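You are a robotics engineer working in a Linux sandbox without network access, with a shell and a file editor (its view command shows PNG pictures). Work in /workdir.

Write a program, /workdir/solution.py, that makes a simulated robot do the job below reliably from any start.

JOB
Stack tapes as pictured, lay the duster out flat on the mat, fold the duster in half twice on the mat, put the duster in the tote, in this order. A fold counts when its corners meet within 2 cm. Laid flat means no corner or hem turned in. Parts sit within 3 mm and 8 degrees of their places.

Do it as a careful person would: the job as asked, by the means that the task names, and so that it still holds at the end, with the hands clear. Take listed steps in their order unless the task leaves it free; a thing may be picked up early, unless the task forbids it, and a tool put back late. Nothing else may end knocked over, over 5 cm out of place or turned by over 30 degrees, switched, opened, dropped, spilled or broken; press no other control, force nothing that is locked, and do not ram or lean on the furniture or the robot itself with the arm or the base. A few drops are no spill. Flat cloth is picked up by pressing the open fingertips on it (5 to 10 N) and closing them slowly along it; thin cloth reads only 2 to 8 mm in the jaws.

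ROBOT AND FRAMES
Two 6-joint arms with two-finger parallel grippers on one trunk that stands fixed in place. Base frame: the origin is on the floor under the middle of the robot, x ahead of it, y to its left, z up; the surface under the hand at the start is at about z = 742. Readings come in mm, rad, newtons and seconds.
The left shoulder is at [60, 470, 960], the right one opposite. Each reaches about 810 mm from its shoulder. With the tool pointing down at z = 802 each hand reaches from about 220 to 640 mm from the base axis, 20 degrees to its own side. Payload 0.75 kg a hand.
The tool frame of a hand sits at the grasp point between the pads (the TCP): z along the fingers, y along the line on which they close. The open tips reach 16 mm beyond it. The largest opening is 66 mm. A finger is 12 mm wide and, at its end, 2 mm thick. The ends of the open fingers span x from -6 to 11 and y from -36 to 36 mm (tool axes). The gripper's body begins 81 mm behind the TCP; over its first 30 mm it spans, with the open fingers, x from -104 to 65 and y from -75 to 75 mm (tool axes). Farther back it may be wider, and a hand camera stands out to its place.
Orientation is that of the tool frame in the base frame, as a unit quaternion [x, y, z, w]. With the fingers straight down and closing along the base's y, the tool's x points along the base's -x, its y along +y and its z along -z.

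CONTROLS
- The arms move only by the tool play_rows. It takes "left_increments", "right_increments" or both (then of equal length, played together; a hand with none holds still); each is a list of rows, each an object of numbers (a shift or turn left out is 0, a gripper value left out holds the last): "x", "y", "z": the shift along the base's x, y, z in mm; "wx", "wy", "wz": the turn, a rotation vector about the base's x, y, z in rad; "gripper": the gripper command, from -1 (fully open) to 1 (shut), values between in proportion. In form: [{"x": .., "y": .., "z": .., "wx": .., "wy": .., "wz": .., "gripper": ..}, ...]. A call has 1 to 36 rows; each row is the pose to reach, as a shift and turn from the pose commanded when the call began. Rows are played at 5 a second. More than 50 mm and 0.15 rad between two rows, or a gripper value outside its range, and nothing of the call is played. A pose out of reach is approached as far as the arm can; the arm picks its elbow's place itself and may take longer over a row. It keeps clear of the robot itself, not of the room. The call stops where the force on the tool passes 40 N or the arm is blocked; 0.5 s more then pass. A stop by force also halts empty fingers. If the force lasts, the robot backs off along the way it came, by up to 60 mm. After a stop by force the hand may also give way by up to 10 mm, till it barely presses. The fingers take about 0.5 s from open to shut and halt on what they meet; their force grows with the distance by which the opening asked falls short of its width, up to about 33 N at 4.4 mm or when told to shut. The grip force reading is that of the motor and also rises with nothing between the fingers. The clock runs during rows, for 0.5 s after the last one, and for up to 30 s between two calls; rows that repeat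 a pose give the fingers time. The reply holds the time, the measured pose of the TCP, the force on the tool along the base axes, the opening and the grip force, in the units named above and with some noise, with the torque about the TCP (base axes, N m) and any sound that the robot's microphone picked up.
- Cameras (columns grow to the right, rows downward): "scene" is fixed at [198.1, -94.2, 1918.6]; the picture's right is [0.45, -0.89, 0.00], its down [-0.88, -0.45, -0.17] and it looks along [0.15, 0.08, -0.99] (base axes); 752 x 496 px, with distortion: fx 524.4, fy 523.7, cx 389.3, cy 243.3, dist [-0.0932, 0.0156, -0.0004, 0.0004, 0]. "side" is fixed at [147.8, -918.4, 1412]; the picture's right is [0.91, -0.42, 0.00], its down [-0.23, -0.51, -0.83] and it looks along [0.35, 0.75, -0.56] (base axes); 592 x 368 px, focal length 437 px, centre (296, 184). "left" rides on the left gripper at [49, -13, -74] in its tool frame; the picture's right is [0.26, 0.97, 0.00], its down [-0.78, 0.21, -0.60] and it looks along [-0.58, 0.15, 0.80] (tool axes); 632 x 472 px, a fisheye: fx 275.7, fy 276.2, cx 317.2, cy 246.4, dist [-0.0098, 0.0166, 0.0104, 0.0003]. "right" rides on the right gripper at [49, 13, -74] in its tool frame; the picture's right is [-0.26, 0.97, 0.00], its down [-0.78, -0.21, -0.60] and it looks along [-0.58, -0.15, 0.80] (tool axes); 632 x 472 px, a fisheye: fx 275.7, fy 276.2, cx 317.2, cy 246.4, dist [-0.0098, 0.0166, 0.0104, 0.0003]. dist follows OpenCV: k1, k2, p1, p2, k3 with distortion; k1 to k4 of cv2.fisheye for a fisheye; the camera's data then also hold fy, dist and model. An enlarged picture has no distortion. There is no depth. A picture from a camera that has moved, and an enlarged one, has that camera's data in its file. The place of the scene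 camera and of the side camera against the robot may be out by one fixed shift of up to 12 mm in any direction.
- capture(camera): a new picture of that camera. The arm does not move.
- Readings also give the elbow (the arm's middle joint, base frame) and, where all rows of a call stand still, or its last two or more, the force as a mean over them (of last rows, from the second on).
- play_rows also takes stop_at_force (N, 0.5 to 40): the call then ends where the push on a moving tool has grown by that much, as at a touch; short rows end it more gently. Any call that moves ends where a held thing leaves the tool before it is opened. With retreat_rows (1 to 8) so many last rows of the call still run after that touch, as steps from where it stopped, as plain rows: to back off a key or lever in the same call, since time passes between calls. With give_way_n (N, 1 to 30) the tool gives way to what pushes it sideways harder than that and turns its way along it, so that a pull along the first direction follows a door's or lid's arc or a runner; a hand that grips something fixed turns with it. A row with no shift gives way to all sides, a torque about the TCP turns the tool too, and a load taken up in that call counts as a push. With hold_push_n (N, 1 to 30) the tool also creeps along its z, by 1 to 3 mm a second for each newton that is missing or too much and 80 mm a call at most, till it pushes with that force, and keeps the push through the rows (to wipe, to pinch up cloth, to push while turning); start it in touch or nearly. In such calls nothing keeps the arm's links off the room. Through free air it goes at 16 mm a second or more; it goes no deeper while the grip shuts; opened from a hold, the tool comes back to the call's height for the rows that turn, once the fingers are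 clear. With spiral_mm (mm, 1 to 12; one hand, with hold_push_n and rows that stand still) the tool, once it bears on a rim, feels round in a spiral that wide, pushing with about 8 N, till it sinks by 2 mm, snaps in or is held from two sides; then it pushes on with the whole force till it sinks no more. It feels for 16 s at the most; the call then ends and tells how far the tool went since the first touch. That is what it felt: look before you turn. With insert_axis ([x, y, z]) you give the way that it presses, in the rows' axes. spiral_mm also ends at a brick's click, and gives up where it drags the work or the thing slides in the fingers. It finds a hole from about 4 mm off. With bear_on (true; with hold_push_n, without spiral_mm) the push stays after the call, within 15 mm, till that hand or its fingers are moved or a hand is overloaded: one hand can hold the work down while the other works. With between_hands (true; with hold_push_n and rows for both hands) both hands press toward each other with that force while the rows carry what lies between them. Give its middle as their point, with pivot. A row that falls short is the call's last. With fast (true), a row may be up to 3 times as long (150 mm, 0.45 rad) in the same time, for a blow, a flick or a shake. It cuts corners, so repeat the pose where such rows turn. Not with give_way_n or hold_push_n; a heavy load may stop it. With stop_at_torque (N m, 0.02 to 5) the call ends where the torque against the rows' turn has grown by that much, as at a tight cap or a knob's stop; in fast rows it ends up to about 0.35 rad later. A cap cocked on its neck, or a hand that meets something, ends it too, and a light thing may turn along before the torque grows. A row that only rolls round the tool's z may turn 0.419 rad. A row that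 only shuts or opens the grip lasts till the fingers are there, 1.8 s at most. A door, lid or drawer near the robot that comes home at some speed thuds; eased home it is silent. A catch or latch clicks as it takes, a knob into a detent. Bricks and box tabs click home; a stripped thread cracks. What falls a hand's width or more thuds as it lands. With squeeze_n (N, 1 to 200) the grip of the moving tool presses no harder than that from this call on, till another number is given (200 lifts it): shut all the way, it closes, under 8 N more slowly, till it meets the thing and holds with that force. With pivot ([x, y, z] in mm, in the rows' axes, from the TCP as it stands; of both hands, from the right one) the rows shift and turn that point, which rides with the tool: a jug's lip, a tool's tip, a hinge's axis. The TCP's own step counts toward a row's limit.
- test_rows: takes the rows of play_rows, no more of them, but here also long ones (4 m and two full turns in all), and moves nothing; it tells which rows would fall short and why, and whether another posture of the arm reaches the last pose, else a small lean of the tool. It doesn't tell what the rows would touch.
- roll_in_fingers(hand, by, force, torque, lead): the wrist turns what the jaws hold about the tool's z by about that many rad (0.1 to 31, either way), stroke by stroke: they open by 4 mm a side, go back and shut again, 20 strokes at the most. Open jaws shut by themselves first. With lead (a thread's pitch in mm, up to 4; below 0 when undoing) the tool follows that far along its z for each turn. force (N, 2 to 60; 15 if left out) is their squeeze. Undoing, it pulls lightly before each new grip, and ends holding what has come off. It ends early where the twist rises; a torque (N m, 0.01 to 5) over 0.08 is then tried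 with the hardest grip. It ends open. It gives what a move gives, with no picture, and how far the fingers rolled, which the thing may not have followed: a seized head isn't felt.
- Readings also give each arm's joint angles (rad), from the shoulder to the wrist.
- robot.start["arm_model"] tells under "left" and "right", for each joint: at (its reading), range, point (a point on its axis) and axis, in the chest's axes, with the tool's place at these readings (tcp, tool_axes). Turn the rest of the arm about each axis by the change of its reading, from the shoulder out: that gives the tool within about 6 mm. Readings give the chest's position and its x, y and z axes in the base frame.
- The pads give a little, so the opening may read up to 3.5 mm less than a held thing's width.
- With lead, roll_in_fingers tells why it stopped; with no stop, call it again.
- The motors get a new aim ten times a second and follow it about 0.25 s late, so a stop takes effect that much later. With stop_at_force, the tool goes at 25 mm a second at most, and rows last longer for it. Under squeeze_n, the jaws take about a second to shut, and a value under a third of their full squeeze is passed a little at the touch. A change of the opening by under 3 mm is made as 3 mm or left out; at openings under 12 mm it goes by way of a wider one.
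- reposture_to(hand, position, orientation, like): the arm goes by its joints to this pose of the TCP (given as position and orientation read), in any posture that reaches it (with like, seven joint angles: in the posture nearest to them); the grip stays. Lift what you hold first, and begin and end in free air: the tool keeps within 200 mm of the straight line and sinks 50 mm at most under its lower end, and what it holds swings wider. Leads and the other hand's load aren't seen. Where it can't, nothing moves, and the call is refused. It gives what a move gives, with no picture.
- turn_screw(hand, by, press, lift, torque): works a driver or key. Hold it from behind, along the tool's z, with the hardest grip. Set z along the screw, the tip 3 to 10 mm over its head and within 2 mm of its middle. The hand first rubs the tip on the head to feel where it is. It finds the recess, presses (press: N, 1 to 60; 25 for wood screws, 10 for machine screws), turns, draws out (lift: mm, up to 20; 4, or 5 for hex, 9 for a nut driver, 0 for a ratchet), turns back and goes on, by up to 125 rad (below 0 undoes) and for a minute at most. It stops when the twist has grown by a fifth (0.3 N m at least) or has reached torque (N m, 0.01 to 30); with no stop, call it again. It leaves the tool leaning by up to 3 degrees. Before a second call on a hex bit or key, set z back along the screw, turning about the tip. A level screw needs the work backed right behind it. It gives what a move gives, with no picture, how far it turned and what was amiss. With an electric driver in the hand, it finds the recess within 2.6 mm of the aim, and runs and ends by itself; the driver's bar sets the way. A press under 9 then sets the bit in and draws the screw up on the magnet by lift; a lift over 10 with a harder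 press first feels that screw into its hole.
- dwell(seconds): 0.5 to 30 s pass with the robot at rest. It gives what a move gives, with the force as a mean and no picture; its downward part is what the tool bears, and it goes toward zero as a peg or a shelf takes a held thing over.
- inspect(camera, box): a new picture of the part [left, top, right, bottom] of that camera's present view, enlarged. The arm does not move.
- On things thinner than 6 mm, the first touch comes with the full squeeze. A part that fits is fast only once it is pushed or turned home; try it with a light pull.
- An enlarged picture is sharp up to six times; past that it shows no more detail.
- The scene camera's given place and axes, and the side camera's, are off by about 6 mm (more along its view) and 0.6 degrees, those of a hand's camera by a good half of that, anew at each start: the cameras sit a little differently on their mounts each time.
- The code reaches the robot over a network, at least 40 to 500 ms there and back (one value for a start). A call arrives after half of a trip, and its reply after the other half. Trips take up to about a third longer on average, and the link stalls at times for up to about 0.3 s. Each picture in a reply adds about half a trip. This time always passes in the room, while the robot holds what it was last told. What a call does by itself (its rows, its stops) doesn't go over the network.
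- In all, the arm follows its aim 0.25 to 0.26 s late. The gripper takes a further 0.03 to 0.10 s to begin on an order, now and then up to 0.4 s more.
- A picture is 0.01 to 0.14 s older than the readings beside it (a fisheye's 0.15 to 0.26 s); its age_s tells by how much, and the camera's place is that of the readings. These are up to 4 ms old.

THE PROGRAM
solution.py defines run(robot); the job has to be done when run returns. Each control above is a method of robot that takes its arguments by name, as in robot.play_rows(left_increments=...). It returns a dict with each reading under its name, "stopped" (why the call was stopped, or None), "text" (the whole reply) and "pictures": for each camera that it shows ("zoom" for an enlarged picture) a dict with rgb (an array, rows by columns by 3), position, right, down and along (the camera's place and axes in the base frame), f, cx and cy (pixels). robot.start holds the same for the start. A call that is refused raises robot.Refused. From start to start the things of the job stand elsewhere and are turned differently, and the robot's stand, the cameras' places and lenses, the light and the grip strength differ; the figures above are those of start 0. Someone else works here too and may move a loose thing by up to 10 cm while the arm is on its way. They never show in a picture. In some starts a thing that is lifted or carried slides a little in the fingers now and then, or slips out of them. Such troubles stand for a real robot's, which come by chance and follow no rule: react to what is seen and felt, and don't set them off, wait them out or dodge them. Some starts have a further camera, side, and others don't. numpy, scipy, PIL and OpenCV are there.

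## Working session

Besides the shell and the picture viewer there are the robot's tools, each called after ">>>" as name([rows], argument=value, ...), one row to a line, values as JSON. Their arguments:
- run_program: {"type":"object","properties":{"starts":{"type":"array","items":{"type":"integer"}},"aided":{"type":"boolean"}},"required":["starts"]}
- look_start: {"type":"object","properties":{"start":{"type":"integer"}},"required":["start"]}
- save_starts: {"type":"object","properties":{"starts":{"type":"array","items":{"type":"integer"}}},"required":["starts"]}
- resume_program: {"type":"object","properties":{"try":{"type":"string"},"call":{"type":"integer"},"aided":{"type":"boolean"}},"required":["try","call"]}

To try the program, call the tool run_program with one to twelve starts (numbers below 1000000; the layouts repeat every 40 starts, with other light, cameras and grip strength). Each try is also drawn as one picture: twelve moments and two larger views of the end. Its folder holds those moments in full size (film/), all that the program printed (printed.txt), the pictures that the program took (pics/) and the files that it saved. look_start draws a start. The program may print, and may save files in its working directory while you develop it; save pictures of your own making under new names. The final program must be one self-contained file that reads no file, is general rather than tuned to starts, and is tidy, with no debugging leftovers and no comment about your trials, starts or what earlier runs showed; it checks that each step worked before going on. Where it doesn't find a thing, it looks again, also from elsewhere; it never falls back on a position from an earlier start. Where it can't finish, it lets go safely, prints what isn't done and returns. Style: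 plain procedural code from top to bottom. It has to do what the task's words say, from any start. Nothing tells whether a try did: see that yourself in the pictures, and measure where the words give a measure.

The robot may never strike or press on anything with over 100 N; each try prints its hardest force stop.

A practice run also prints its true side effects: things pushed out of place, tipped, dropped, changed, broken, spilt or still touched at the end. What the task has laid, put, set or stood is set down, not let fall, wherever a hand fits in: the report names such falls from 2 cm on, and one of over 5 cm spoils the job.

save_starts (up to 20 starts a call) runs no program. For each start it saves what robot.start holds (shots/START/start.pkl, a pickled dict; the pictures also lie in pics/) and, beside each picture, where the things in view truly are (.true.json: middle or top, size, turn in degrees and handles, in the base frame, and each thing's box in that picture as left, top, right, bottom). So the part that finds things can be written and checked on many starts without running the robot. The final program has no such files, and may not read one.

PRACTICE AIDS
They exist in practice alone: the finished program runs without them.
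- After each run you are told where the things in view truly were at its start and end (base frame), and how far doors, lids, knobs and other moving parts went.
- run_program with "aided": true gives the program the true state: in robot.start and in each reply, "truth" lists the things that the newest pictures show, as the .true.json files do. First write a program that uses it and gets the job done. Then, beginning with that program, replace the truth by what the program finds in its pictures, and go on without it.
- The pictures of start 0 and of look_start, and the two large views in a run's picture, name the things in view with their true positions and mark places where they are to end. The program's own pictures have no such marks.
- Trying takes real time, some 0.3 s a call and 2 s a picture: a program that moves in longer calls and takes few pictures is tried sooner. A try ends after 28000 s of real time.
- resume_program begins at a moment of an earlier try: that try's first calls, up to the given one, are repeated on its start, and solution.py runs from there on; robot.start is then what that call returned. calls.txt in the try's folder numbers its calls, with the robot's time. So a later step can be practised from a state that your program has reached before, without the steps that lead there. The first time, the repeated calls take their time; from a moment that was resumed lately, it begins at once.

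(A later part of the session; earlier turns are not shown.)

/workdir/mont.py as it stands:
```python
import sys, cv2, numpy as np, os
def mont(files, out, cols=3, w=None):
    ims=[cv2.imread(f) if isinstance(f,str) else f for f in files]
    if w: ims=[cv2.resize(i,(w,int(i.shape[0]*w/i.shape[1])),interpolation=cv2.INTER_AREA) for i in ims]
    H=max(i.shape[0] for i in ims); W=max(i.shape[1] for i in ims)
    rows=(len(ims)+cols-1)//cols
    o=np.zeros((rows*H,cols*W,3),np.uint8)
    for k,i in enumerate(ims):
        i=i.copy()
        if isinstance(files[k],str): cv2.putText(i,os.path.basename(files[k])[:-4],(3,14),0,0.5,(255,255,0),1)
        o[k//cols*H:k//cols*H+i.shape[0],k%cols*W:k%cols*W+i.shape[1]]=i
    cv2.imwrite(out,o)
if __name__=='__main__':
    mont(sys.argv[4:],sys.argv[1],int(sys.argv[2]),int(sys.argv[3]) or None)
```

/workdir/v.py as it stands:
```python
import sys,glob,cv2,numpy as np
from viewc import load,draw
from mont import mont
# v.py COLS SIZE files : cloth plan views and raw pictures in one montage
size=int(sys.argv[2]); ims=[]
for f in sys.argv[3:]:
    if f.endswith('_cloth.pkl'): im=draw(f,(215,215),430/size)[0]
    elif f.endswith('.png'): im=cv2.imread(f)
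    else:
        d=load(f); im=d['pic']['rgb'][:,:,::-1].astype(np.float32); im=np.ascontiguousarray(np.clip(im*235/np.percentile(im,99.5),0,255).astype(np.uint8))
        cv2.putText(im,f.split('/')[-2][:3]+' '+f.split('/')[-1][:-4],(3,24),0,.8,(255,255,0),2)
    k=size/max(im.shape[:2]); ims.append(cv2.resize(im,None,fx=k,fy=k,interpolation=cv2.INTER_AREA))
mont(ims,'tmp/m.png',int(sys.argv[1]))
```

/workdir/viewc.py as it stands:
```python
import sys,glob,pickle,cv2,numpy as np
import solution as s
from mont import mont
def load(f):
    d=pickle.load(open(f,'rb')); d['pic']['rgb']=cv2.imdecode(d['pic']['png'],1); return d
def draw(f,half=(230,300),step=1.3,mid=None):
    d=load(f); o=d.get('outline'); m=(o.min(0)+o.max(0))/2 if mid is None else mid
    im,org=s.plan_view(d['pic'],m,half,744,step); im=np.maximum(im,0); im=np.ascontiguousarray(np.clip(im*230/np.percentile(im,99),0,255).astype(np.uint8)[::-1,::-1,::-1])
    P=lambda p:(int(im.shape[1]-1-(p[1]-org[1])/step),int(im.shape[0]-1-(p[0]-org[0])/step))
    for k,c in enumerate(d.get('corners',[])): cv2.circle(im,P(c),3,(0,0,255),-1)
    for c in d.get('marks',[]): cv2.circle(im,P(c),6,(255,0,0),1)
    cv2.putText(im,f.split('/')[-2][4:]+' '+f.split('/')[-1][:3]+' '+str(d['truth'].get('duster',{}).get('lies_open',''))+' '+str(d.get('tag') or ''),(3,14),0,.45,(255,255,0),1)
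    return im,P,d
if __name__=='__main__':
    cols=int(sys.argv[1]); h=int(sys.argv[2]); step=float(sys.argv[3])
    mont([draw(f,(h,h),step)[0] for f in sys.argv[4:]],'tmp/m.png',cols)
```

```bash
cd /workdir && for s in 0 1 2 3; do echo "== $s"; grep -e ACTION -e 'GIVE UP' -e apex -e diameter -e lifted -e 'TAPES' -e 'cloth open' -e take -e FLAT -e FOLD -e taut runs/046_start$s/notes.txt | sed -e 's/lag.*F \[/F [/' | cut -c1-190; done
```

```text
== 0
[165 243s 182r] TAPES DONE True
[167 243s 184r] cloth open 0.25 0.26 [[174, 358, 741], [213, 292, 754], [45, 311, 741], [47, 414, 741]]
[167 243s 184r] ACTION hang
[167 243s 184r] take {'left': ([16.0, 267.0], 38, 0.0)} all
[186 275s 222r] lifted left tip [451.3 155.6 769.7] F [0.4, -0.5, -4.9] w 2.9 gf 6.9
[193 295s 252r] cloth open 0.34 0.34 [[-30, 342, 745], [8, 258, 741], [-43, 7, 743], [-101, 144, 743]]
[193 295s 252r] diameter 349.0
[193 295s 252r] ACTION hang
[193 295s 252r] take {'left': ([-25.0, 333.0], -67, 0.0)} all
[210 318s 279r] lifted left tip [397.5 187.  776.7] F [1.2, -2.0, -5.9] w 1.8 gf 32.7
[218 343s 314r] cloth open 0.42 0.44 [[-63, 11, 768], [-6, 255, 741], [-80, 425, 748], [-129, 191, 756]]
[218 343s 314r] diameter 420.0
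[218 343s 314r] ACTION slant
[218 343s 314r] take {'left': ([-130.0, 363.0], -29, 0.0), 'right': ([-58.0, 13.0], 98, 0.0)} all
[237 376s 372r] lifted left tip [305.6 232.2 780.2] F [-0.5, -0.5, -5.7] w 2.5 gf 10.7
[237 376s 372r] lifted right tip [355.5 -93.6 773.3] F [1.7, 2.0, -3.8] w 1.8 gf 32.9
[238 380s 380r] taut 309 away False swing -0.16
[247 400s 409r] cloth open 0.44 0.46 [[-132, 9, 766], [13, 211, 742], [-80, 388, 747], [61, 151, 743]]
[247 400s 409r] apex [[60.0, 153.0], [-124.0, -4.0]] 97.0
[247 400s 409r] ACTION hem
[247 400s 409r] take {'left': ([51.0, 154.0], 156, 0.24), 'right': ([-111.0, 6.0], 87, 0.0)} all
[266 432s 456r] lifted left tip [457.1  38.1 771.7] F [12.3, -12.1, -4.3] w 1.1 gf 33.0
[266 432s 456r] lifted right tip [307.7 -99.3 775.1] F [1.7, 2.0, -4.9] w 6.1 gf 12.4
[267 437s 466r] GIVE UP {'left': 0.7, 'right': 3.2}
[274 453s 488r] cloth open 0.26 0.28 [[-64, -2, 756], [-25, 173, 749], [-88, 238, 741], [11, 259, 741]]
[274 453s 488r] ACTION hang
[274 453s 488r] take {'left': ([-39.0, 10.0], 53, 0.48)} all
[290 477s 524r] lifted left tip [395.5 -91.2 760.7] F [0.5, -2.4, -3.8] w 3.6 gf 33.4
[297 497s 568r] cloth open 0.26 0.28 [[-83, 1, 744], [-123, 284, 768], [-90, 310, 745], [-30, 263, 757]]
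[297 497s 568r] diameter 325.0
[297 497s 568r] ACTION hang
[297 497s 568r] take {'left': ([-61.0, 321.0], -119, 0.0)} all
[315 527s 629r] lifted left tip [353.  188.5 774.5] F [3.8, -2.9, -5.6] w 2.9 gf 6.0
[322 550s 672r] cloth open 0.32 0.33 [[-41, 327, 748], [-135, 228, 748], [-44, 17, 754], [-83, 245, 762]]
[322 550s 672r] diameter 337.0
[322 550s 672r] ACTION hang
[322 550s 672r] take {'left': ([-121.0, 310.0], -64, 0.0)} 
[334 576s 711r] lifted left tip [294.7 193.8 776.3] F [0.8, -0.2, -5.3] w 2.5 gf 7.4
[342 611s 757r] cloth open 0.34 0.35 [[-126, 14, 743], [-42, 137, 745], [-112, 303, 741], [-78, 233, 744]]
[342 611s 757r] diameter 327.0
[342 611s 757r] ACTION hang
[342 611s 757r] take {'left': ([-117.0, 307.0], -79, 0.0)} all
[360 636s 792r] lifted left tip [303.1 177.1 778.3] F [2.5, -0.7, -6.1] w 2.5 gf 33.0
[368 660s 826r] cloth open 0.35 0.37 [[-132, 372, 751], [-68, 213, 741], [-64, 2, 743], [-40, 191, 741]]
[368 660s 826r] diameter 383.0
[368 660s 826r] ACTION hang
[368 660s 826r] take {'left': ([-118.0, 348.0], -74, 0.0)} 
[379 679s 853r] lifted left tip [297.8 232.  777.4] F [0.1, 0.6, -5.9] w 2.2 gf 33.4
    o = lay_flat(); note('FLAT')
== 1
[166 254s 198r] TAPES DONE True
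[168 254s 200r] cloth open 0.26 0.26 [[211, 347, 741], [223, 265, 753], [85, 364, 741], [118, 436, 741]]
[168 254s 200r] ACTION hang
[168 254s 200r] take {'left': ([217.0, 279.0], 92, 0.64)} all
[186 281s 238r] lifted left tip [669.2 247.2 762.8] F [10.7, -5.4, -5.5] w 2.3 gf 28.0
[193 302s 273r] cloth open 0.42 0.43 [[-95, 129, 743], [-81, -75, 758], [-92, 132, 745], [-124, 310, 742]]
[193 302s 273r] diameter 383.0
[193 302s 273r] ACTION hang
[193 302s 273r] take {'left': ([-121.0, 300.0], -74, 0.0)} all
[209 325s 304r] lifted left tip [336.6 220.5 783.1] F [0.2, -0.7, -5.2] w 2.0 gf 28.2
[217 350s 338r] cloth open 0.43 0.45 [[-84, 163, 748], [-166, 327, 742], [-96, 152, 758], [-79, -49, 745]]
[217 350s 338r] diameter 389.0
[217 350s 339r] ACTION slant
[217 350s 339r] take {'left': ([-93.0, 263.0], -126, 0.0), 'right': ([-66.0, -42.0], 107, 0.0)} all
[233 380s 376r] lifted left tip [347.8 189.8 770.6] F [-1.3, 0.9, -0.5] w 0.0 gf 22.3
[233 380s 376r] lifted right tip [385.7 -94.2 768.9] F [4.2, 2.4, -0.4] w 2.0 gf 28.0
[233 380s 376r] GIVE UP {'left': 0.0, 'right': 2.0}
[242 396s 395r] cloth open 0.43 0.44 [[-84, 162, 749], [-167, 323, 742], [-96, 152, 759], [-76, -48, 756]]
[242 396s 395r] apex [[-17.0, 139.0], [-95.0, -44.0]] 182.0
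[242 396s 395r] ACTION hang
[242 396s 395r] take {'left': ([-167.0, 311.0], -83, 0.0)} all
[258 424s 429r] lifted left tip [287.2 231.8 780.5] F [0.3, -1.1, -5.5] w 2.0 gf 9.0
[266 449s 468r] cloth open 0.49 0.5 [[-12, 171, 752], [-72, -61, 754], [-41, 141, 751], [-182, 305, 741]]
[266 449s 468r] diameter 399.0
[266 449s 469r] ACTION slant
[266 449s 469r] take {'left': ([-84.0, 281.0], -119, 0.0), 'right': ([-72.0, -50.0], 106, 0.0)} all
[283 476s 504r] lifted left tip [356.6 205.6 773.9] F [3.6, -2.6, -4.9] w 2.3 gf 28.1
[283 476s 504r] lifted right tip [ 370.9 -103.5  773.9] F [0.5, 1.7, -4.8] w 2.0 gf 27.6
[284 479s 510r] taut 290 away False swing -0.04
[293 497s 534r] cloth open 0.49 0.5 [[-27, 192, 747], [-119, -62, 762], [81, 88, 751], [-91, 312, 756]]
[293 497s 534r] apex [[82.0, 91.0], [-119.0, -60.0]] 91.0
[293 497s 534r] ACTION hem
[293 497s 534r] take {'left': ([69.0, 93.0], -160, 0.48), 'right': ([-117.0, -48.0], 130, 0.0)} all
[311 524s 576r] lifted left tip [486.3  12.5 765. ] F [11.7, -9.2, -6.1] w 1.6 gf 28.1
[311 524s 576r] lifted right tip [ 322.9 -100.8  773.9] F [1.1, 2.6, -5.0] w 2.0 gf 28.4
[324 544s 610r] taut 256 away True swing 0.97
[333 566s 638r] cloth open 0.80 0.79 [[-121, -29, 748], [173, -93, 768], [172, 153, 748], [-119, 142, 757]]
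[333 566s 638r] ACTION hem
[333 566s 638r] take {'left': ([-130.0, -77.0], 36, 0.56), 'right': ([167.0, -106.0], 89, 0.44)} all
[352 596s 674r] lifted left tip [ 358.4 -116.4  764.6] F [5.2, -10.8, -5.9] w 2.7 gf 28.1
[352 596s 674r] lifted right tip [ 612.4 -135.3  767. ] F [5.5, 3.6, -4.5] w 1.6 gf 27.7
[361 612s 700r] taut 295 away False swing -1.49
[370 635s 730r] cloth open 0.78 0.78 [[-106, 163, 756], [-139, -140, 744], [111, -107, 746], [44, 181, 758]]
[370 635s 730r] ACTION hem
[370 635s 730r] take {'left': ([-151.0, 162.0], -4, 0.0), 'right': ([-149.0, -126.0], 5, 0.0)} all
[388 662s 766r] lifted left tip [314.6  99.7 777.1] F [0.4, -4.0, -4.6] w 2.3 gf 28.3
[388 662s 766r] lifted right tip [ 314.2 -194.   780.1] F [2.1, 4.1, -5.2] w 8.2 gf 16.6
[391 669s 777r] taut 290 away False swing 0.01
[400 696s 810r] cloth open 0.78 0.78 [[-116, 164, 757], [-141, -144, 744], [108, -107, 747], [43, 178, 759]]
[400 696s 810r] ACTION hem
[400 696s 810r] take {'left': ([-155.0, 162.0], 4, 0.0), 'right': ([-151.0, -131.0], 10, 0.0)} all
[418 729s 852r] lifted left tip [319.7 103.9 775.1] F [1.2, -5.1, -3.9] w 2.3 gf 27.8
[418 729s 852r] lifted right tip [ 318.5 -197.6  776.6] F [-0.8, 0.6, -5.1] w 2.0 gf 28.0
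[420 735s 862r] taut 290 away False swing 0.01
    o = lay_flat(); note('FLAT')
== 2
[166 281s 198r] TAPES DONE True
[168 281s 200r] cloth open 0.22 0.22 [[219, 406, 741], [215, 315, 748], [57, 413, 743], [92, 470, 744]]
[168 281s 200r] ACTION hang
[168 281s 200r] take {'left': ([44.0, 384.0], 15, 0.0)} all
[186 312s 238r] lifted left tip [531.1 325.  776. ] F [3.8, -1.6, -4.3] w 2.9 gf 29.3
[193 332s 269r] cloth open 0.35 0.37 [[-123, 286, 742], [-13, 135, 743], [-95, -49, 744], [-147, 119, 743]]
[193 332s 269r] diameter 369.0
[193 332s 269r] ACTION hang
[193 332s 269r] take {'left': ([-94.0, 298.0], -99, 0.0)} all
[211 361s 311r] lifted left tip [373.7 215.6 776.5] F [3.8, -2.8, -5.5] w 2.2 gf 28.9
[218 385s 345r] cloth open 0.31 0.33 [[-46, -49, 743], [-140, 193, 743], [-45, 297, 742], [-84, 192, 743]]
[218 385s 345r] diameter 348.0
[218 385s 345r] ACTION hang
[218 385s 345r] take {'left': ([-42.0, 272.0], -83, 0.0)} 
[229 410s 373r] lifted left tip [425.4 208.8 766.1] F [-1.8, 1.6, -0.8] w 0.0 gf 22.4
[229 410s 373r] GIVE UP {'left': 0.0}
[234 416s 378r] cloth open 0.32 0.33 [[-46, -49, 743], [-140, 193, 743], [-46, 298, 744], [-84, 193, 743]]
[234 416s 378r] diameter 349.0
[234 416s 378r] ACTION hang
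[234 416s 378r] take {'left': ([-59.0, -40.0], -175, 0.6)} all
[253 452s 435r] lifted left tip [ 378.8 -115.6  761.6] F [3.3, -4.8, -4.4] w 2.5 gf 12.3
[260 475s 470r] cloth open 0.28 0.29 [[-51, -49, 743], [-113, 185, 745], [-37, 259, 744], [-94, 194, 741]]
[260 475s 470r] diameter 322.0
[260 475s 470r] ACTION hang
[260 475s 470r] take {'left': ([-106.0, 244.0], -56, 0.0)} 
[273 502s 505r] lifted left tip [360.8 176.9 771.9] F [2.3, -3.6, -4.7] w 2.5 gf 11.1
[281 528s 542r] cloth open 0.31 0.32 [[-89, 245, 751], [-33, 232, 742], [-148, 73, 746], [-75, -9, 759]]
[281 528s 542r] diameter 326.0
[281 528s 542r] ACTION hang
[281 528s 542r] take {'left': ([6.0, 254.0], -104, 0.0)} all
[299 562s 584r] lifted left tip [468.7 165.9 769.3] F [-0.2, -0.1, -4.0] w 2.8 gf 9.8
[306 584s 616r] cloth open 0.49 0.51 [[-59, 103, 743], [-69, -55, 743], [-93, 184, 743], [-55, 327, 753]]
[306 584s 616r] diameter 389.0
[306 584s 616r] ACTION slant
[306 584s 616r] take {'left': ([-127.0, 262.0], -49, 0.0), 'right': ([-80.0, -50.0], 96, 0.0)} all
[325 621s 669r] lifted left tip [347.6 184.9 778.8] F [0.3, -0.3, -5.5] w 2.8 gf 4.6
[325 621s 669r] lifted right tip [ 382.4 -103.6  772.8] F [3.3, 3.1, -5.3] w 3.6 gf 28.5
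[326 625s 676r] taut 273 away False swing -0.12
[335 649s 711r] cloth open 0.52 0.53 [[47, 46, 743], [-135, -64, 753], [2, 188, 744], [-58, 315, 753]]
[335 649s 711r] apex [[44.0, 76.0], [-136.0, -61.0]] 164.0
[335 649s 711r] ACTION hang
[335 649s 711r] take {'left': ([-60.0, 309.0], -105, 0.0)} all
[351 675s 743r] lifted left tip [404.  226.  773.6] F [1.4, -0.8, -5.0] w 1.6 gf 29.1
[358 698s 774r] cloth open 0.39 0.41 [[-89, 135, 743], [-144, 292, 752], [-49, 199, 743], [-78, -59, 750]]
[358 698s 774r] diameter 388.0
[358 698s 774r] ACTION slant
[358 698s 774r] take {'left': ([-84.0, 264.0], -121, 0.0), 'right': ([-80.0, -49.0], 102, 0.0)} all
[376 734s 836r] lifted left tip [375.2 188.1 775.4] F [1.0, -0.4, -5.4] w 2.5 gf 4.8
[376 734s 836r] lifted right tip [ 385.  -107.3  776.4] F [4.1, 4.8, -5.3] w 1.9 gf 9.9
[377 737s 843r] taut 276 away False swing -0.03
    o = lay_flat(); note('FLAT')
== 3
[170 256s 191r] TAPES DONE False
[172 256s 192r] cloth open 0.24 0.25 [[161, 349, 741], [199, 268, 755], [45, 308, 741], [36, 407, 741]]
[172 256s 192r] ACTION hang
[172 256s 192r] take {'left': ([43.0, 398.0], -45, 0.0)} 
[183 279s 225r] lifted left tip [508.7 430.6 773.1] F [3.2, -0.6, -4.4] w 2.9 gf 4.0
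[190 300s 259r] cloth open 0.37 0.36 [[-47, 149, 750], [-14, 239, 743], [-153, 98, 743], [-91, -140, 751]]
[190 300s 259r] diameter 389.0
[190 300s 259r] ACTION slant
[190 300s 259r] take {'left': ([-98.0, 176.0], -55, 0.0), 'right': ([-90.0, -130.0], 80, 0.0)} 
[203 327s 308r] lifted left tip [371.8 210.8 775.4] F [0.5, -1.1, -4.9] w 2.5 gf 7.5
[203 327s 308r] lifted right tip [ 376.2 -100.3  771.5] F [1.4, 2.2, -4.2] w 1.9 gf 3.1
[204 330s 315r] taut 296 away False swing -0.01
[213 348s 344r] cloth open 0.45 0.46 [[-136, 123, 776], [-41, 244, 744], [71, 7, 753], [-130, -131, 755]]
[213 348s 344r] apex [[73.0, 11.0], [-129.0, -131.0]] 95.0
[213 348s 344r] ACTION hem
[213 348s 344r] take {'left': ([61.0, 15.0], -169, 0.44), 'right': ([-121.0, -120.0], 125, 0.0)} 
[227 381s 382r] lifted left tip [528.9  47.3 766.4] F [11.1, -9.1, -5.4] w 1.7 gf 33.4
[227 381s 382r] lifted right tip [346.2 -92.3 770.1] F [0.8, 1.0, -4.9] w 1.5 gf 33.3
[237 397s 408r] taut 270 away True swing 0.92
[246 417s 435r] cloth open 0.93 0.93 [[-127, -188, 743], [-155, 125, 748], [160, 131, 753], [155, -160, 755]]
[246 417s 435r] ACTION hem
[246 417s 435r] take {'left': ([-147.0, 114.0], 2, 0.0), 'right': ([-120.0, -175.0], 6, 0.0)} 
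[259 445s 475r] lifted left tip [322.9 145.4 782.9] F [1.2, -1.3, -4.5] w 1.5 gf 32.9
[259 445s 475r] lifted right tip [ 352.3 -138.8  780.5] F [0.4, 1.4, -4.9] w 2.5 gf 6.8
[264 454s 493r] taut 285 away False swing -0.10
[273 476s 519r] cloth open 0.97 0.96 [[-145, -167, 743], [-152, 142, 749], [161, 122, 757], [135, -176, 752]]
[273 476s 519r] ACTION hem
[273 476s 519r] take {'left': ([152.0, 122.0], -99, 0.44), 'right': ([-144.0, 134.0], -34, 0.6)} 
[284 510s 564r] lifted left tip [620.1 157.6 759.8] F [0.4, -0.7, -5.4] w 1.5 gf 32.8
[284 510s 564r] lifted right tip [333.1 160.1 763.2] F [4.4, 13.7, -5.3] w 2.1 gf 7.6
[287 518s 577r] taut 288 away False swing 1.58
[296 540s 607r] cloth open 0.98 0.98 [[136, -189, 743], [-164, -169, 752], [-162, 134, 751], [142, 117, 751]]
[296 540s 607r] ACTION hem
[296 540s 607r] take {'left': ([-153.0, -165.0], 47, 0.48), 'right': ([125.0, -179.0], 86, 0.36)} 
[310 569s 640r] lifted left tip [ 320.5 -129.9  760. ] F [2.2, -8.2, -4.2] w 1.5 gf 33.1
[310 569s 640r] lifted right tip [ 593.1 -150.   762.4] F [4.6, 2.7, -4.9] w 2.1 gf 6.5
[316 580s 662r] taut 288 away False swing -1.50
[325 604s 695r] cloth open 0.99 0.98 [[-163, -167, 749], [-151, 138, 757], [156, 137, 751], [139, -167, 751]]
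[325 604s 695r] FLAT
[343 637s 742r] lifted left tip [322.2 165.6 777.2] F [0.1, -1.6, -3.4] w 2.5 gf 4.4
[343 637s 742r] lifted right tip [ 317.1 -126.6  772.6] F [1.3, 1.9, -5.1] w 2.5 gf 5.2
[360 682s 810r] cloth open 0.49 0.49 [[-147, 155, 762], [148, 141, 766], [164, 136, 743], [-138, 149, 751]]
[360 682s 810r] FOLD1 True
[384 718s 873r] lifted left tip [352.8 167.3 788.1] F [1.6, -2.6, -4.9] w 3.2 gf 10.3
[384 718s 873r] lifted right tip [346.6  61.2 774. ] F [4.4, 6.6, -5.6] w 2.5 gf 3.6
[403 744s 914r] cloth open 0.25 0.26 [[33, 155, 747], [4, 165, 755], [13, 157, 743], [18, 142, 753]]
[403 744s 914r] FOLD2 True
[405 744s 916r] take {'right': ([-52.0, 16.0], 100, 0.4)} all
[423 774s 958r] lifted right tip [417.6  63.  766. ] F [3.0, 4.7, -4.8] w 2.9 gf 33.0
```

```bash
cd /workdir && python3 v.py 9 210 $(for s in 0 1 2 4 5 6; do ls runs/046_start$s/*_cloth.pkl | head -9; done); for s in 0 1 2 4 5 6; do ls runs/046_start$s/*_cloth.pkl | wc -l; done
```

```text
9
9
9
9
9
9
```

View /workdir/tmp/m.png

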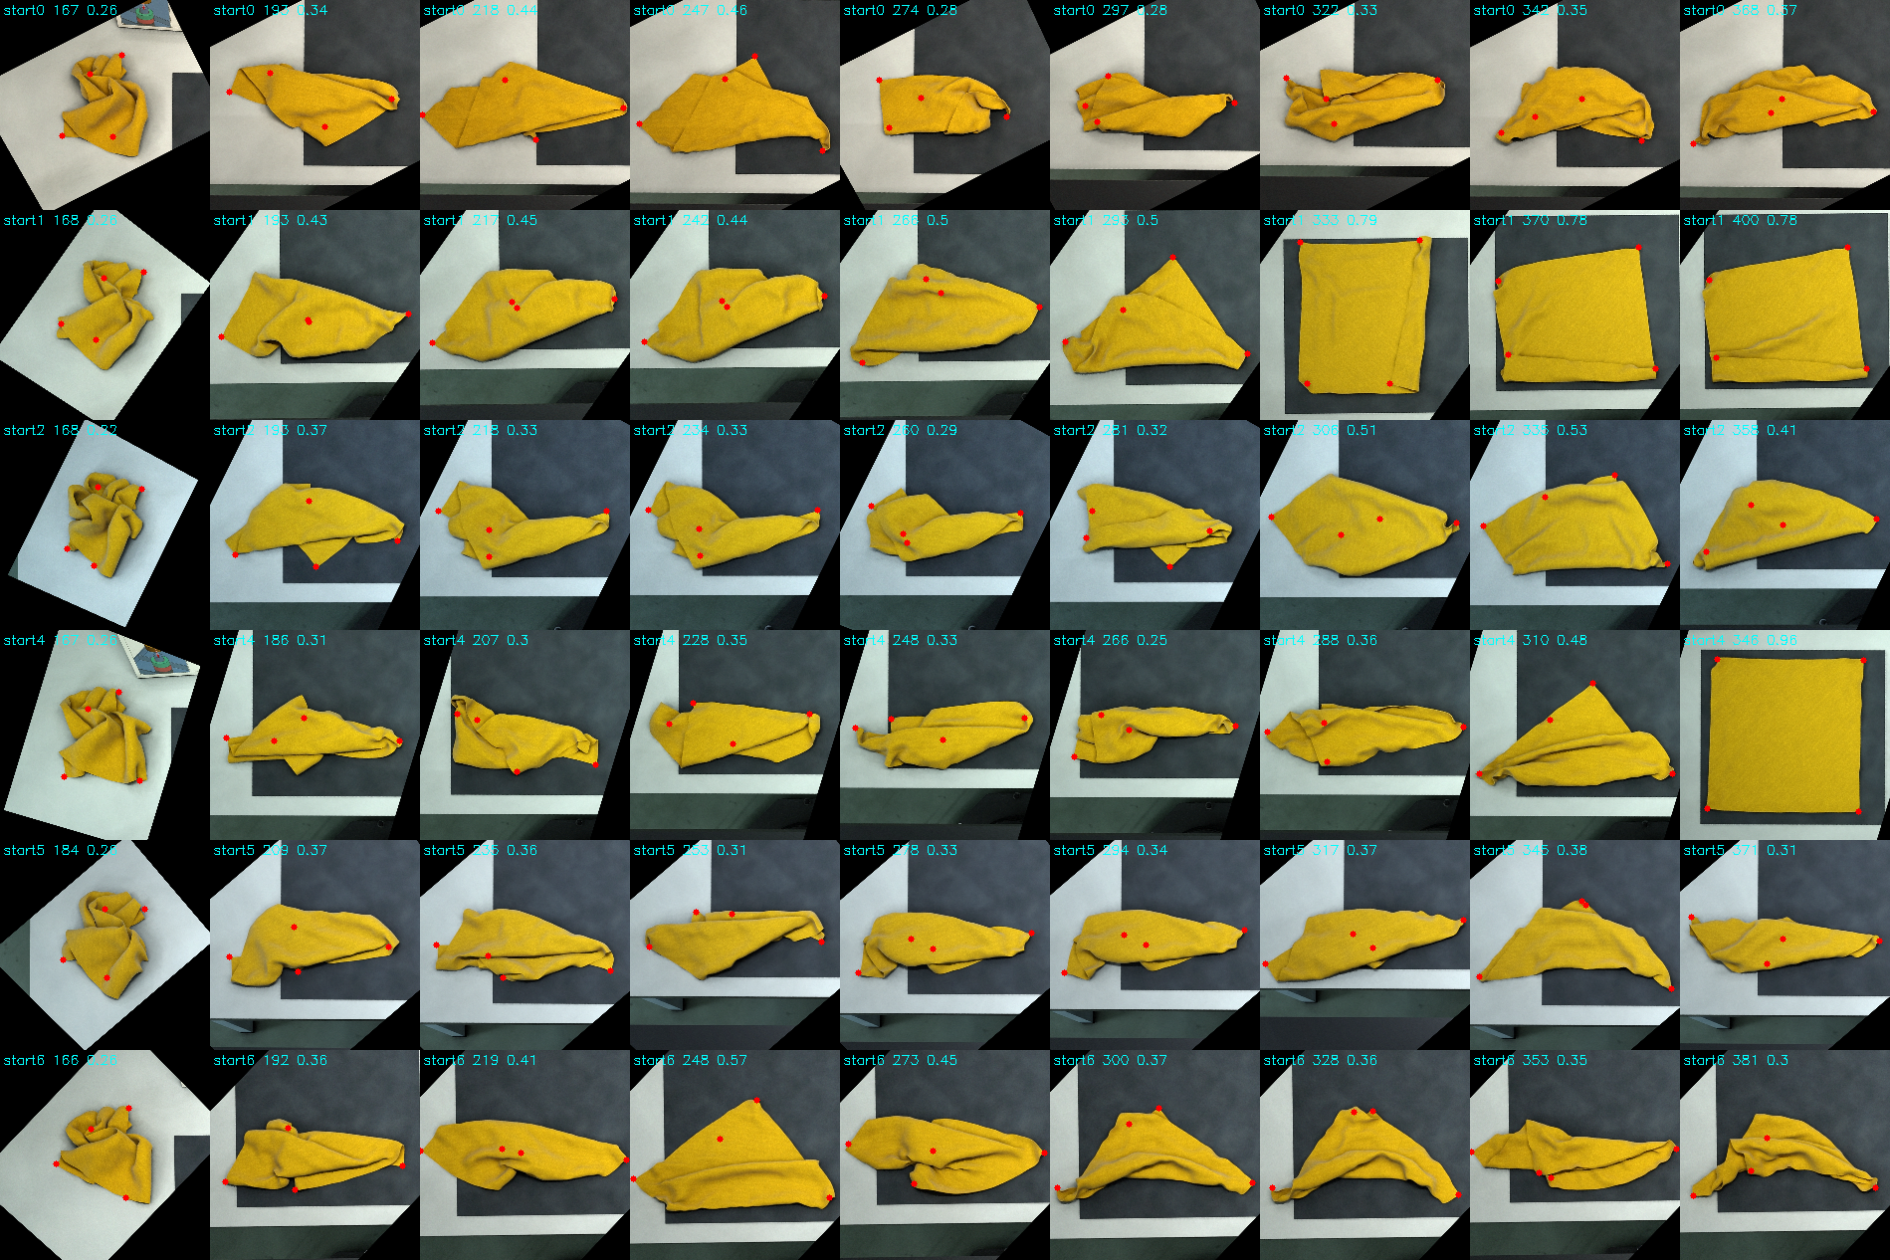

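```bash
cd /workdir && python3 v.py 9 210 $(for s in 3 7 8 10 12 17; do ls runs/046_start$s/*_cloth.pkl | head -9; done); for s in 4 5 6 7 8 10 12 17; do echo "== $s"; grep -e ACTION -e 'GIVE UP' -e apex -e diameter -e 'TAPES' -e FLAT -e FOLD -e taut runs/046_start$s/notes.txt | sed -e 's/^\[\([0-9]*\)[^]]*\]/\1/' | cut -c1-90 | tr '\n' ';'; echo; done
```

```text
== 4
165 TAPES DONE False;167 ACTION hang;186 diameter 361.0;186 ACTION hang;207 diameter 327.0;207 ACTION hang;228 diameter 350.0;228 ACTION hang;248 diameter 364.0;248 ACTION hang;266 diameter 339.0;266 ACTION hang;288 diameter 405.0;288 ACTION slant;302 taut 343 away False swing 0.04;310 apex [[53.0, 35.0], [-127.0, -133.0]] 99.0;310 ACTION hem;337 taut 270 away True swing 0.78;346 ACTION hem;364 taut 290 away False swing 0.03;    o = lay_flat(); note('FLAT');
== 5
182 TAPES DONE True;184 ACTION hang;209 diameter 354.0;209 ACTION hang;235 diameter 366.0;235 ACTION hang;253 diameter 368.0;253 ACTION hang;278 diameter 364.0;278 ACTION hang;289 GIVE UP {'left': 0.0};294 diameter 377.0;294 ACTION hang;317 diameter 417.0;317 ACTION slant;337 taut 367 away False swing -0.26;345 apex [[35.0, 116.0], [-142.0, -77.0]] 137.0;345 ACTION hang;371 diameter 392.0;371 ACTION slant;391 taut 298 away False swing -0.01;    o = lay_flat(); note('FLAT');
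== 6
164 TAPES DONE True;166 ACTION hang;192 diameter 374.0;192 ACTION hang;219 diameter 421.0;219 ACTION slant;239 taut 314 away False swing -0.07;248 apex [[73.0, 13.0], [-128.0, -160.0]] 138.0;248 ACTION hang;273 diameter 408.0;273 ACTION slant;291 taut 318 away False swing 0.10;300 apex [[45.0, 26.0], [-114.0, -168.0]] 109.0;300 ACTION hem;319 GIVE UP {'left': 2.4, 'right': 0.0};328 ACTION hang;353 diameter 418.0;353 ACTION slant;372 taut 314 away False swing -0.00;381 apex [[17.0, 56.0], [-122.0, -140.0]] 171.0;381 ACTION hang;    o = lay_flat(); note('FLAT');
== 7
175 TAPES DONE False;177 ACTION hang;197 diameter 350.0;197 ACTION hang;217 diameter 410.0;217 ACTION slant;232 taut 313 away False swing 0.07;241 apex [[100.0, 33.0], [-133.0, -95.0]] 105.0;241 ACTION hem;265 taut 281 away True swing 1.04;274 ACTION hem;286 GIVE UP {'left': 0.0, 'right': 2.7};295 ACTION hang;314 diameter 403.0;314 ACTION slant;329 taut 296 away False swing 0.06;338 apex [[70.0, 52.0], [-125.0, -117.0]] 128.0;338 ACTION hang;358 diameter 384.0;358 ACTION hang;    o = lay_flat(); note('FLAT');
== 8
165 TAPES DONE True;167 ACTION hang;192 diameter 347.0;192 ACTION hang;216 diameter 434.0;216 ACTION slant;236 taut 309 away False swing -0.09;245 apex [[61.0, 139.0], [-105.0, -16.0]] 103.0;245 ACTION hem;279 taut 263 away True swing 0.82;288 ACTION hem;313 taut 290 away False swing 1.56;322 ACTION hem;347 taut 283 away True swing 0.05;356 FLAT;394 FOLD1 True;417 GIVE UP {'left': 2.8, 'right': 7.8};424 FOLD2 False;
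== 10
181 TAPES DONE False;183 ACTION hang;195 GIVE UP {'left': 0.0};200 diameter 193.0;200 ACTION hang;221 diameter 339.0;221 ACTION hang;239 diameter 355.0;239 ACTION hang;260 diameter 343.0;260 ACTION hang;273 GIVE UP {'left': 0.0};278 diameter 342.0;278 ACTION hang;296 diameter 350.0;296 ACTION hang;317 diameter 367.0;317 ACTION hang;338 diameter 368.0;338 ACTION hang;    o = lay_flat(); note('FLAT');
== 12
175 TAPES DONE False;177 ACTION hang;197 diameter 393.0;197 ACTION slant;211 taut 331 away False swing -0.11;220 apex [[72.0, 94.0], [-124.0, -53.0]] 92.0;220 ACTION hem;241 taut 239 away True swing 0.84;250 ACTION hang;269 diameter 404.0;269 ACTION slant;283 taut 294 away False swing -0.18;292 apex [[69.0, 127.0], [-133.0, -56.0]] 158.0;292 ACTION hang;310 diameter 380.0;310 ACTION hang;331 diameter 376.0;331 ACTION hang;350 diameter 397.0;350 ACTION slant;363 taut 305 away False swing 0.16;    o = lay_flat(); note('FLAT');
== 17
276 TAPES DONE False;278 ACTION hang;298 diameter 354.0;298 ACTION hang;319 diameter 413.0;319 ACTION slant;335 taut 307 away False swing -0.11;344 apex [[105.0, 22.0], [-130.0, -124.0]] 101.0;344 ACTION hem;366 taut 262 away True swing 1.01;375 ACTION hem;391 taut 288 away False swing -0.06;400 ACTION hem;416 taut 273 away True swing 0.18;425 ACTION hang;445 diameter 350.0;445 ACTION hang;466 diameter 417.0;466 ACTION slant;481 taut 339 away False swing -0.28;    o = lay_flat(); note('FLAT');
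```

View /workdir/tmp/m.png

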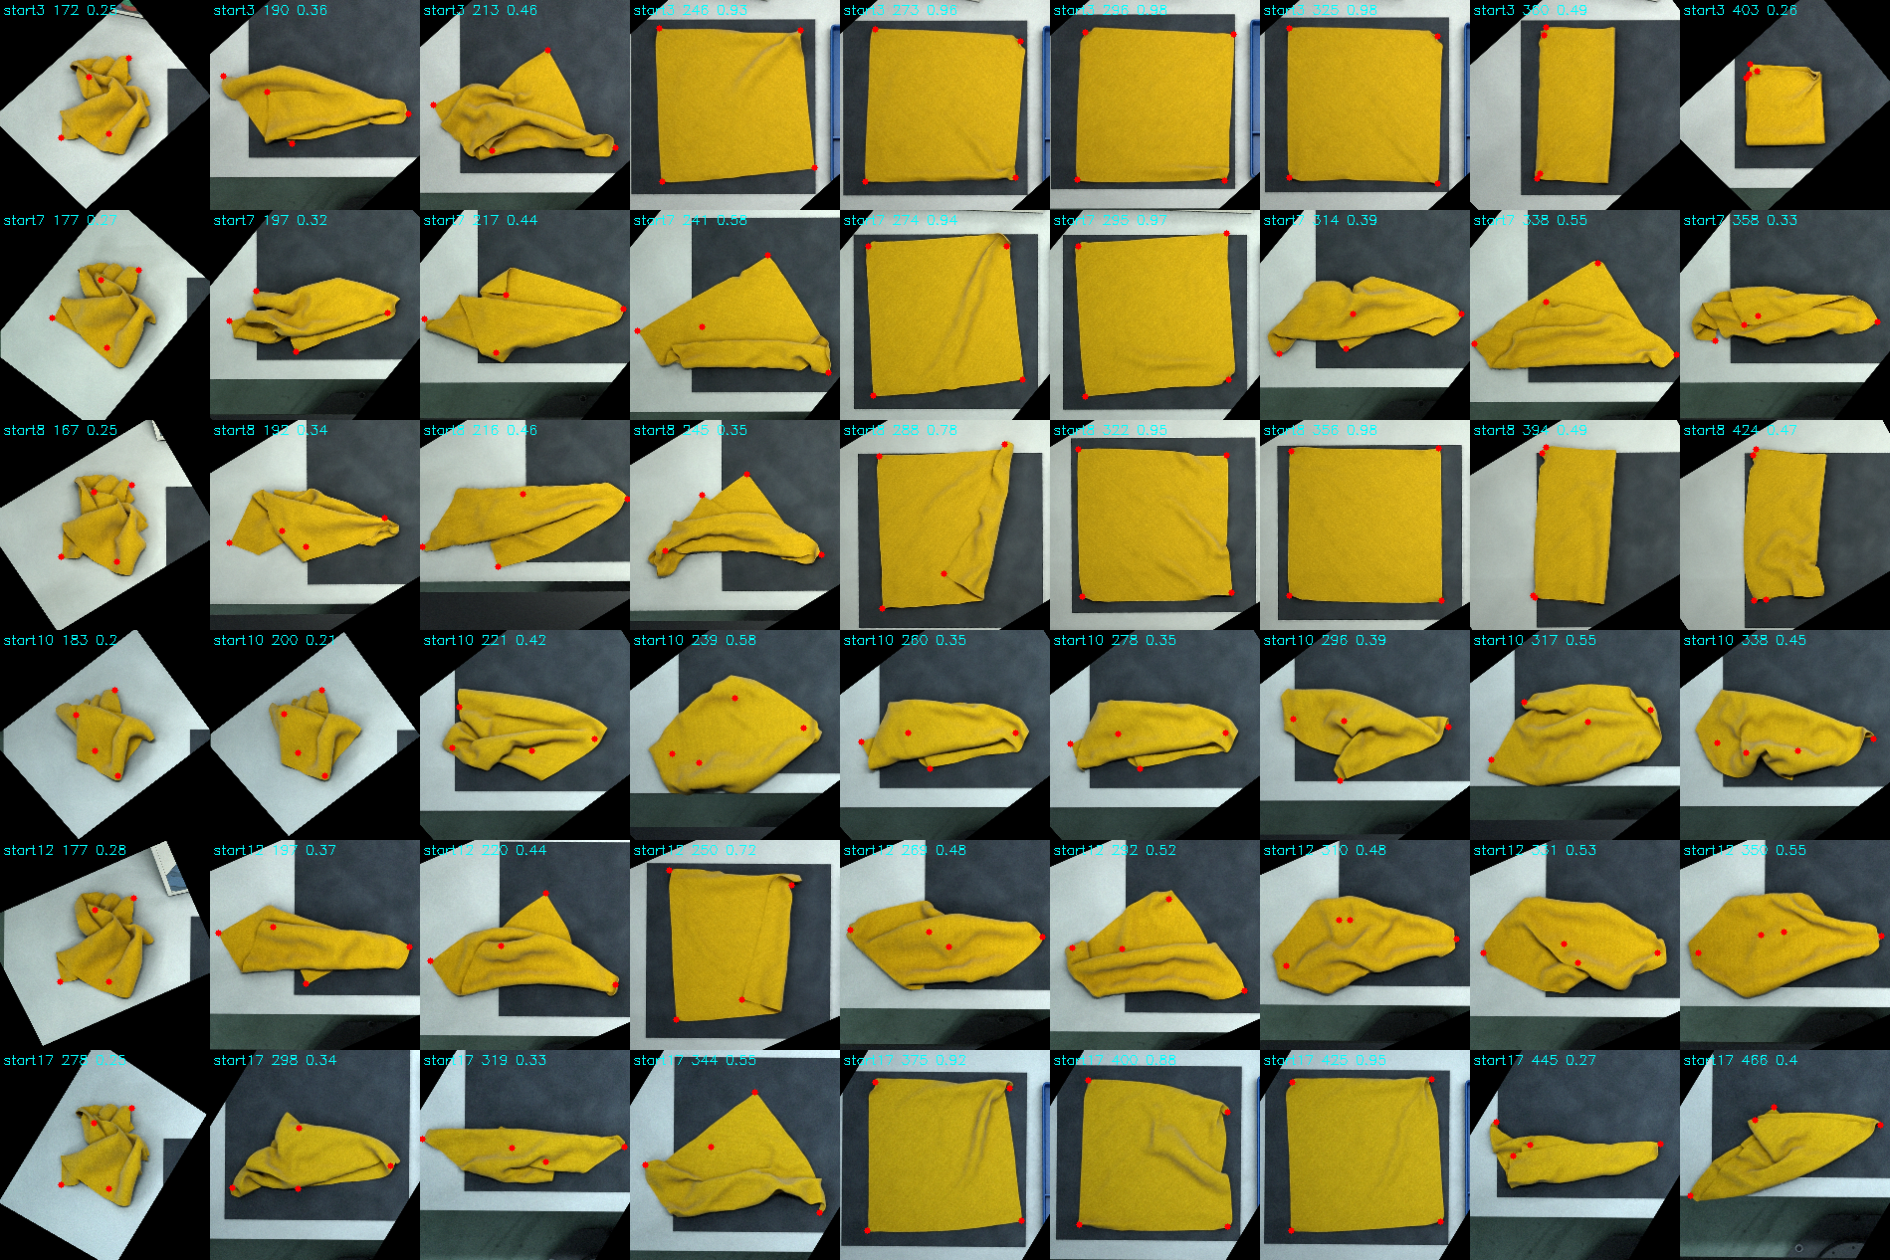

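```bash
cd /workdir && grep -H -e 'cloth open 0.9' runs/04[46]_start*/notes.txt | sed -e 's/runs.//; s/.notes.txt//; s/ [0-9]*s [0-9]*r//' | cut -c1-150; ls runs/*/*_cloth.pkl | wc -l; cat viewc.py; ls; nproc
```

```text
044_start12:[291] cloth open 0.99 0.98 [[158, -147, 743], [-143, -145, 755], [-149, 164, 743], [158, 162, 743]]
044_start12:[319] cloth open 0.99 0.99 [[154, -150, 743], [-137, -158, 755], [-155, 150, 743], [153, 148, 743]]
044_start6:[236] cloth open 0.99 0.99 [[156, -153, 752], [-157, -138, 746], [-150, 171, 743], [153, 152, 743]]
044_start7:[237] cloth open 0.95 0.94 [[150, -150, 743], [156, 155, 743], [-152, 147, 745], [-131, -164, 743]]
044_start7:[332] cloth open 0.92 0.92 [[158, -138, 744], [155, 153, 743], [-142, 167, 753], [-132, -143, 743]]
044_start7:[352] cloth open 0.90 0.9 [[157, -136, 743], [147, 159, 743], [-137, 167, 767], [-137, -137, 743]]
044_start8:[296] cloth open 0.92 0.92 [[173, -141, 746], [-110, -146, 764], [-140, 142, 759], [163, 157, 743]]
044_start8:[323] cloth open 0.94 0.93 [[171, -138, 756], [-114, -143, 764], [-135, 150, 759], [164, 152, 752]]
046_start17:[375] cloth open 0.92 0.92 [[146, -156, 745], [-126, -182, 743], [-150, 135, 743], [155, 122, 743]]
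046_start17:[425] cloth open 0.96 0.95 [[160, -153, 759], [-133, -175, 743], [-153, 133, 743], [152, 133, 743]]
046_start3:[246] cloth open 0.93 0.93 [[-127, -188, 743], [-155, 125, 748], [160, 131, 753], [155, -160, 755]]
046_start3:[273] cloth open 0.97 0.96 [[-145, -167, 743], [-152, 142, 749], [161, 122, 757], [135, -176, 752]]
046_start3:[296] cloth open 0.98 0.98 [[136, -189, 743], [-164, -169, 752], [-162, 134, 751], [142, 117, 751]]
046_start3:[325] cloth open 0.99 0.98 [[-163, -167, 749], [-151, 138, 757], [156, 137, 751], [139, -167, 751]]
046_start4:[346] cloth open 0.98 0.96 [[158, -147, 747], [158, 155, 743], [-149, 174, 755], [-153, -137, 743]]
046_start7:[274] cloth open 0.95 0.94 [[153, -126, 779], [154, 157, 743], [-154, 149, 744], [-120, -160, 743]]
046_start7:[295] cloth open 0.98 0.97 [[180, -149, 751], [154, 157, 743], [-154, 142, 743], [-121, -152, 760]]
046_start8:[322] cloth open 0.95 0.95 [[-141, -140, 743], [141, -131, 743], [155, 174, 748], [-148, 166, 753]]
322
import sys,glob,pickle,cv2,numpy as np
import solution as s
from mont import mont
def load(f):
    d=pickle.load(open(f,'rb')); d['pic']['rgb']=cv2.imdecode(d['pic']['png'],1); return d
def draw(f,half=(230,300),step=1.3,mid=None):
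    d=load(f); o=d.get('outline'); m=(o.min(0)+o.max(0))/2 if mid is None else mid
    im,org=s.plan_view(d['pic'],m,half,744,step); im=np.maximum(im,0); im=np.ascontiguousarray(np.clip(im*230/np.percentile(im,99),0,255).astype(np.uint8)[::-1,::-1,::-1])
    P=lambda p:(int(im.shape[1]-1-(p[1]-org[1])/step),int(im.shape[0]-1-(p[0]-org[0])/step))
    for k,c in enumerate(d.get('corners',[])): cv2.circle(im,P(c),3,(0,0,255),-1)
    for c in d.get('marks',[]): cv2.circle(im,P(c),6,(255,0,0),1)
    cv2.putText(im,f.split('/')[-2][4:]+' '+f.split('/')[-1][:3]+' '+str(d['truth'].get('duster',{}).get('lies_open',''))+' '+str(d.get('tag') or ''),(3,14),0,.45,(255,255,0),1)
    return im,P,d
if __name__=='__main__':
    cols=int(sys.argv[1]); h=int(sys.argv[2]); step=float(sys.argv[3])
    mont([draw(f,(h,h),step)[0] for f in sys.argv[4:]],'tmp/m.png',cols)
__pycache__
an1.py
an2.py
an3.py
an4.py
an5.py
an6.py
chk.py
e2.py
exp.py
lib0.py
mk.sh
mont.py
pics
r.sh
runs
shots
solution.py
src
start0
t1.py
t2.py
t3.py
t4.py
t5.py
t6.py
tmp
v.py
viewc.py
vis0.py
vp.py
2
```

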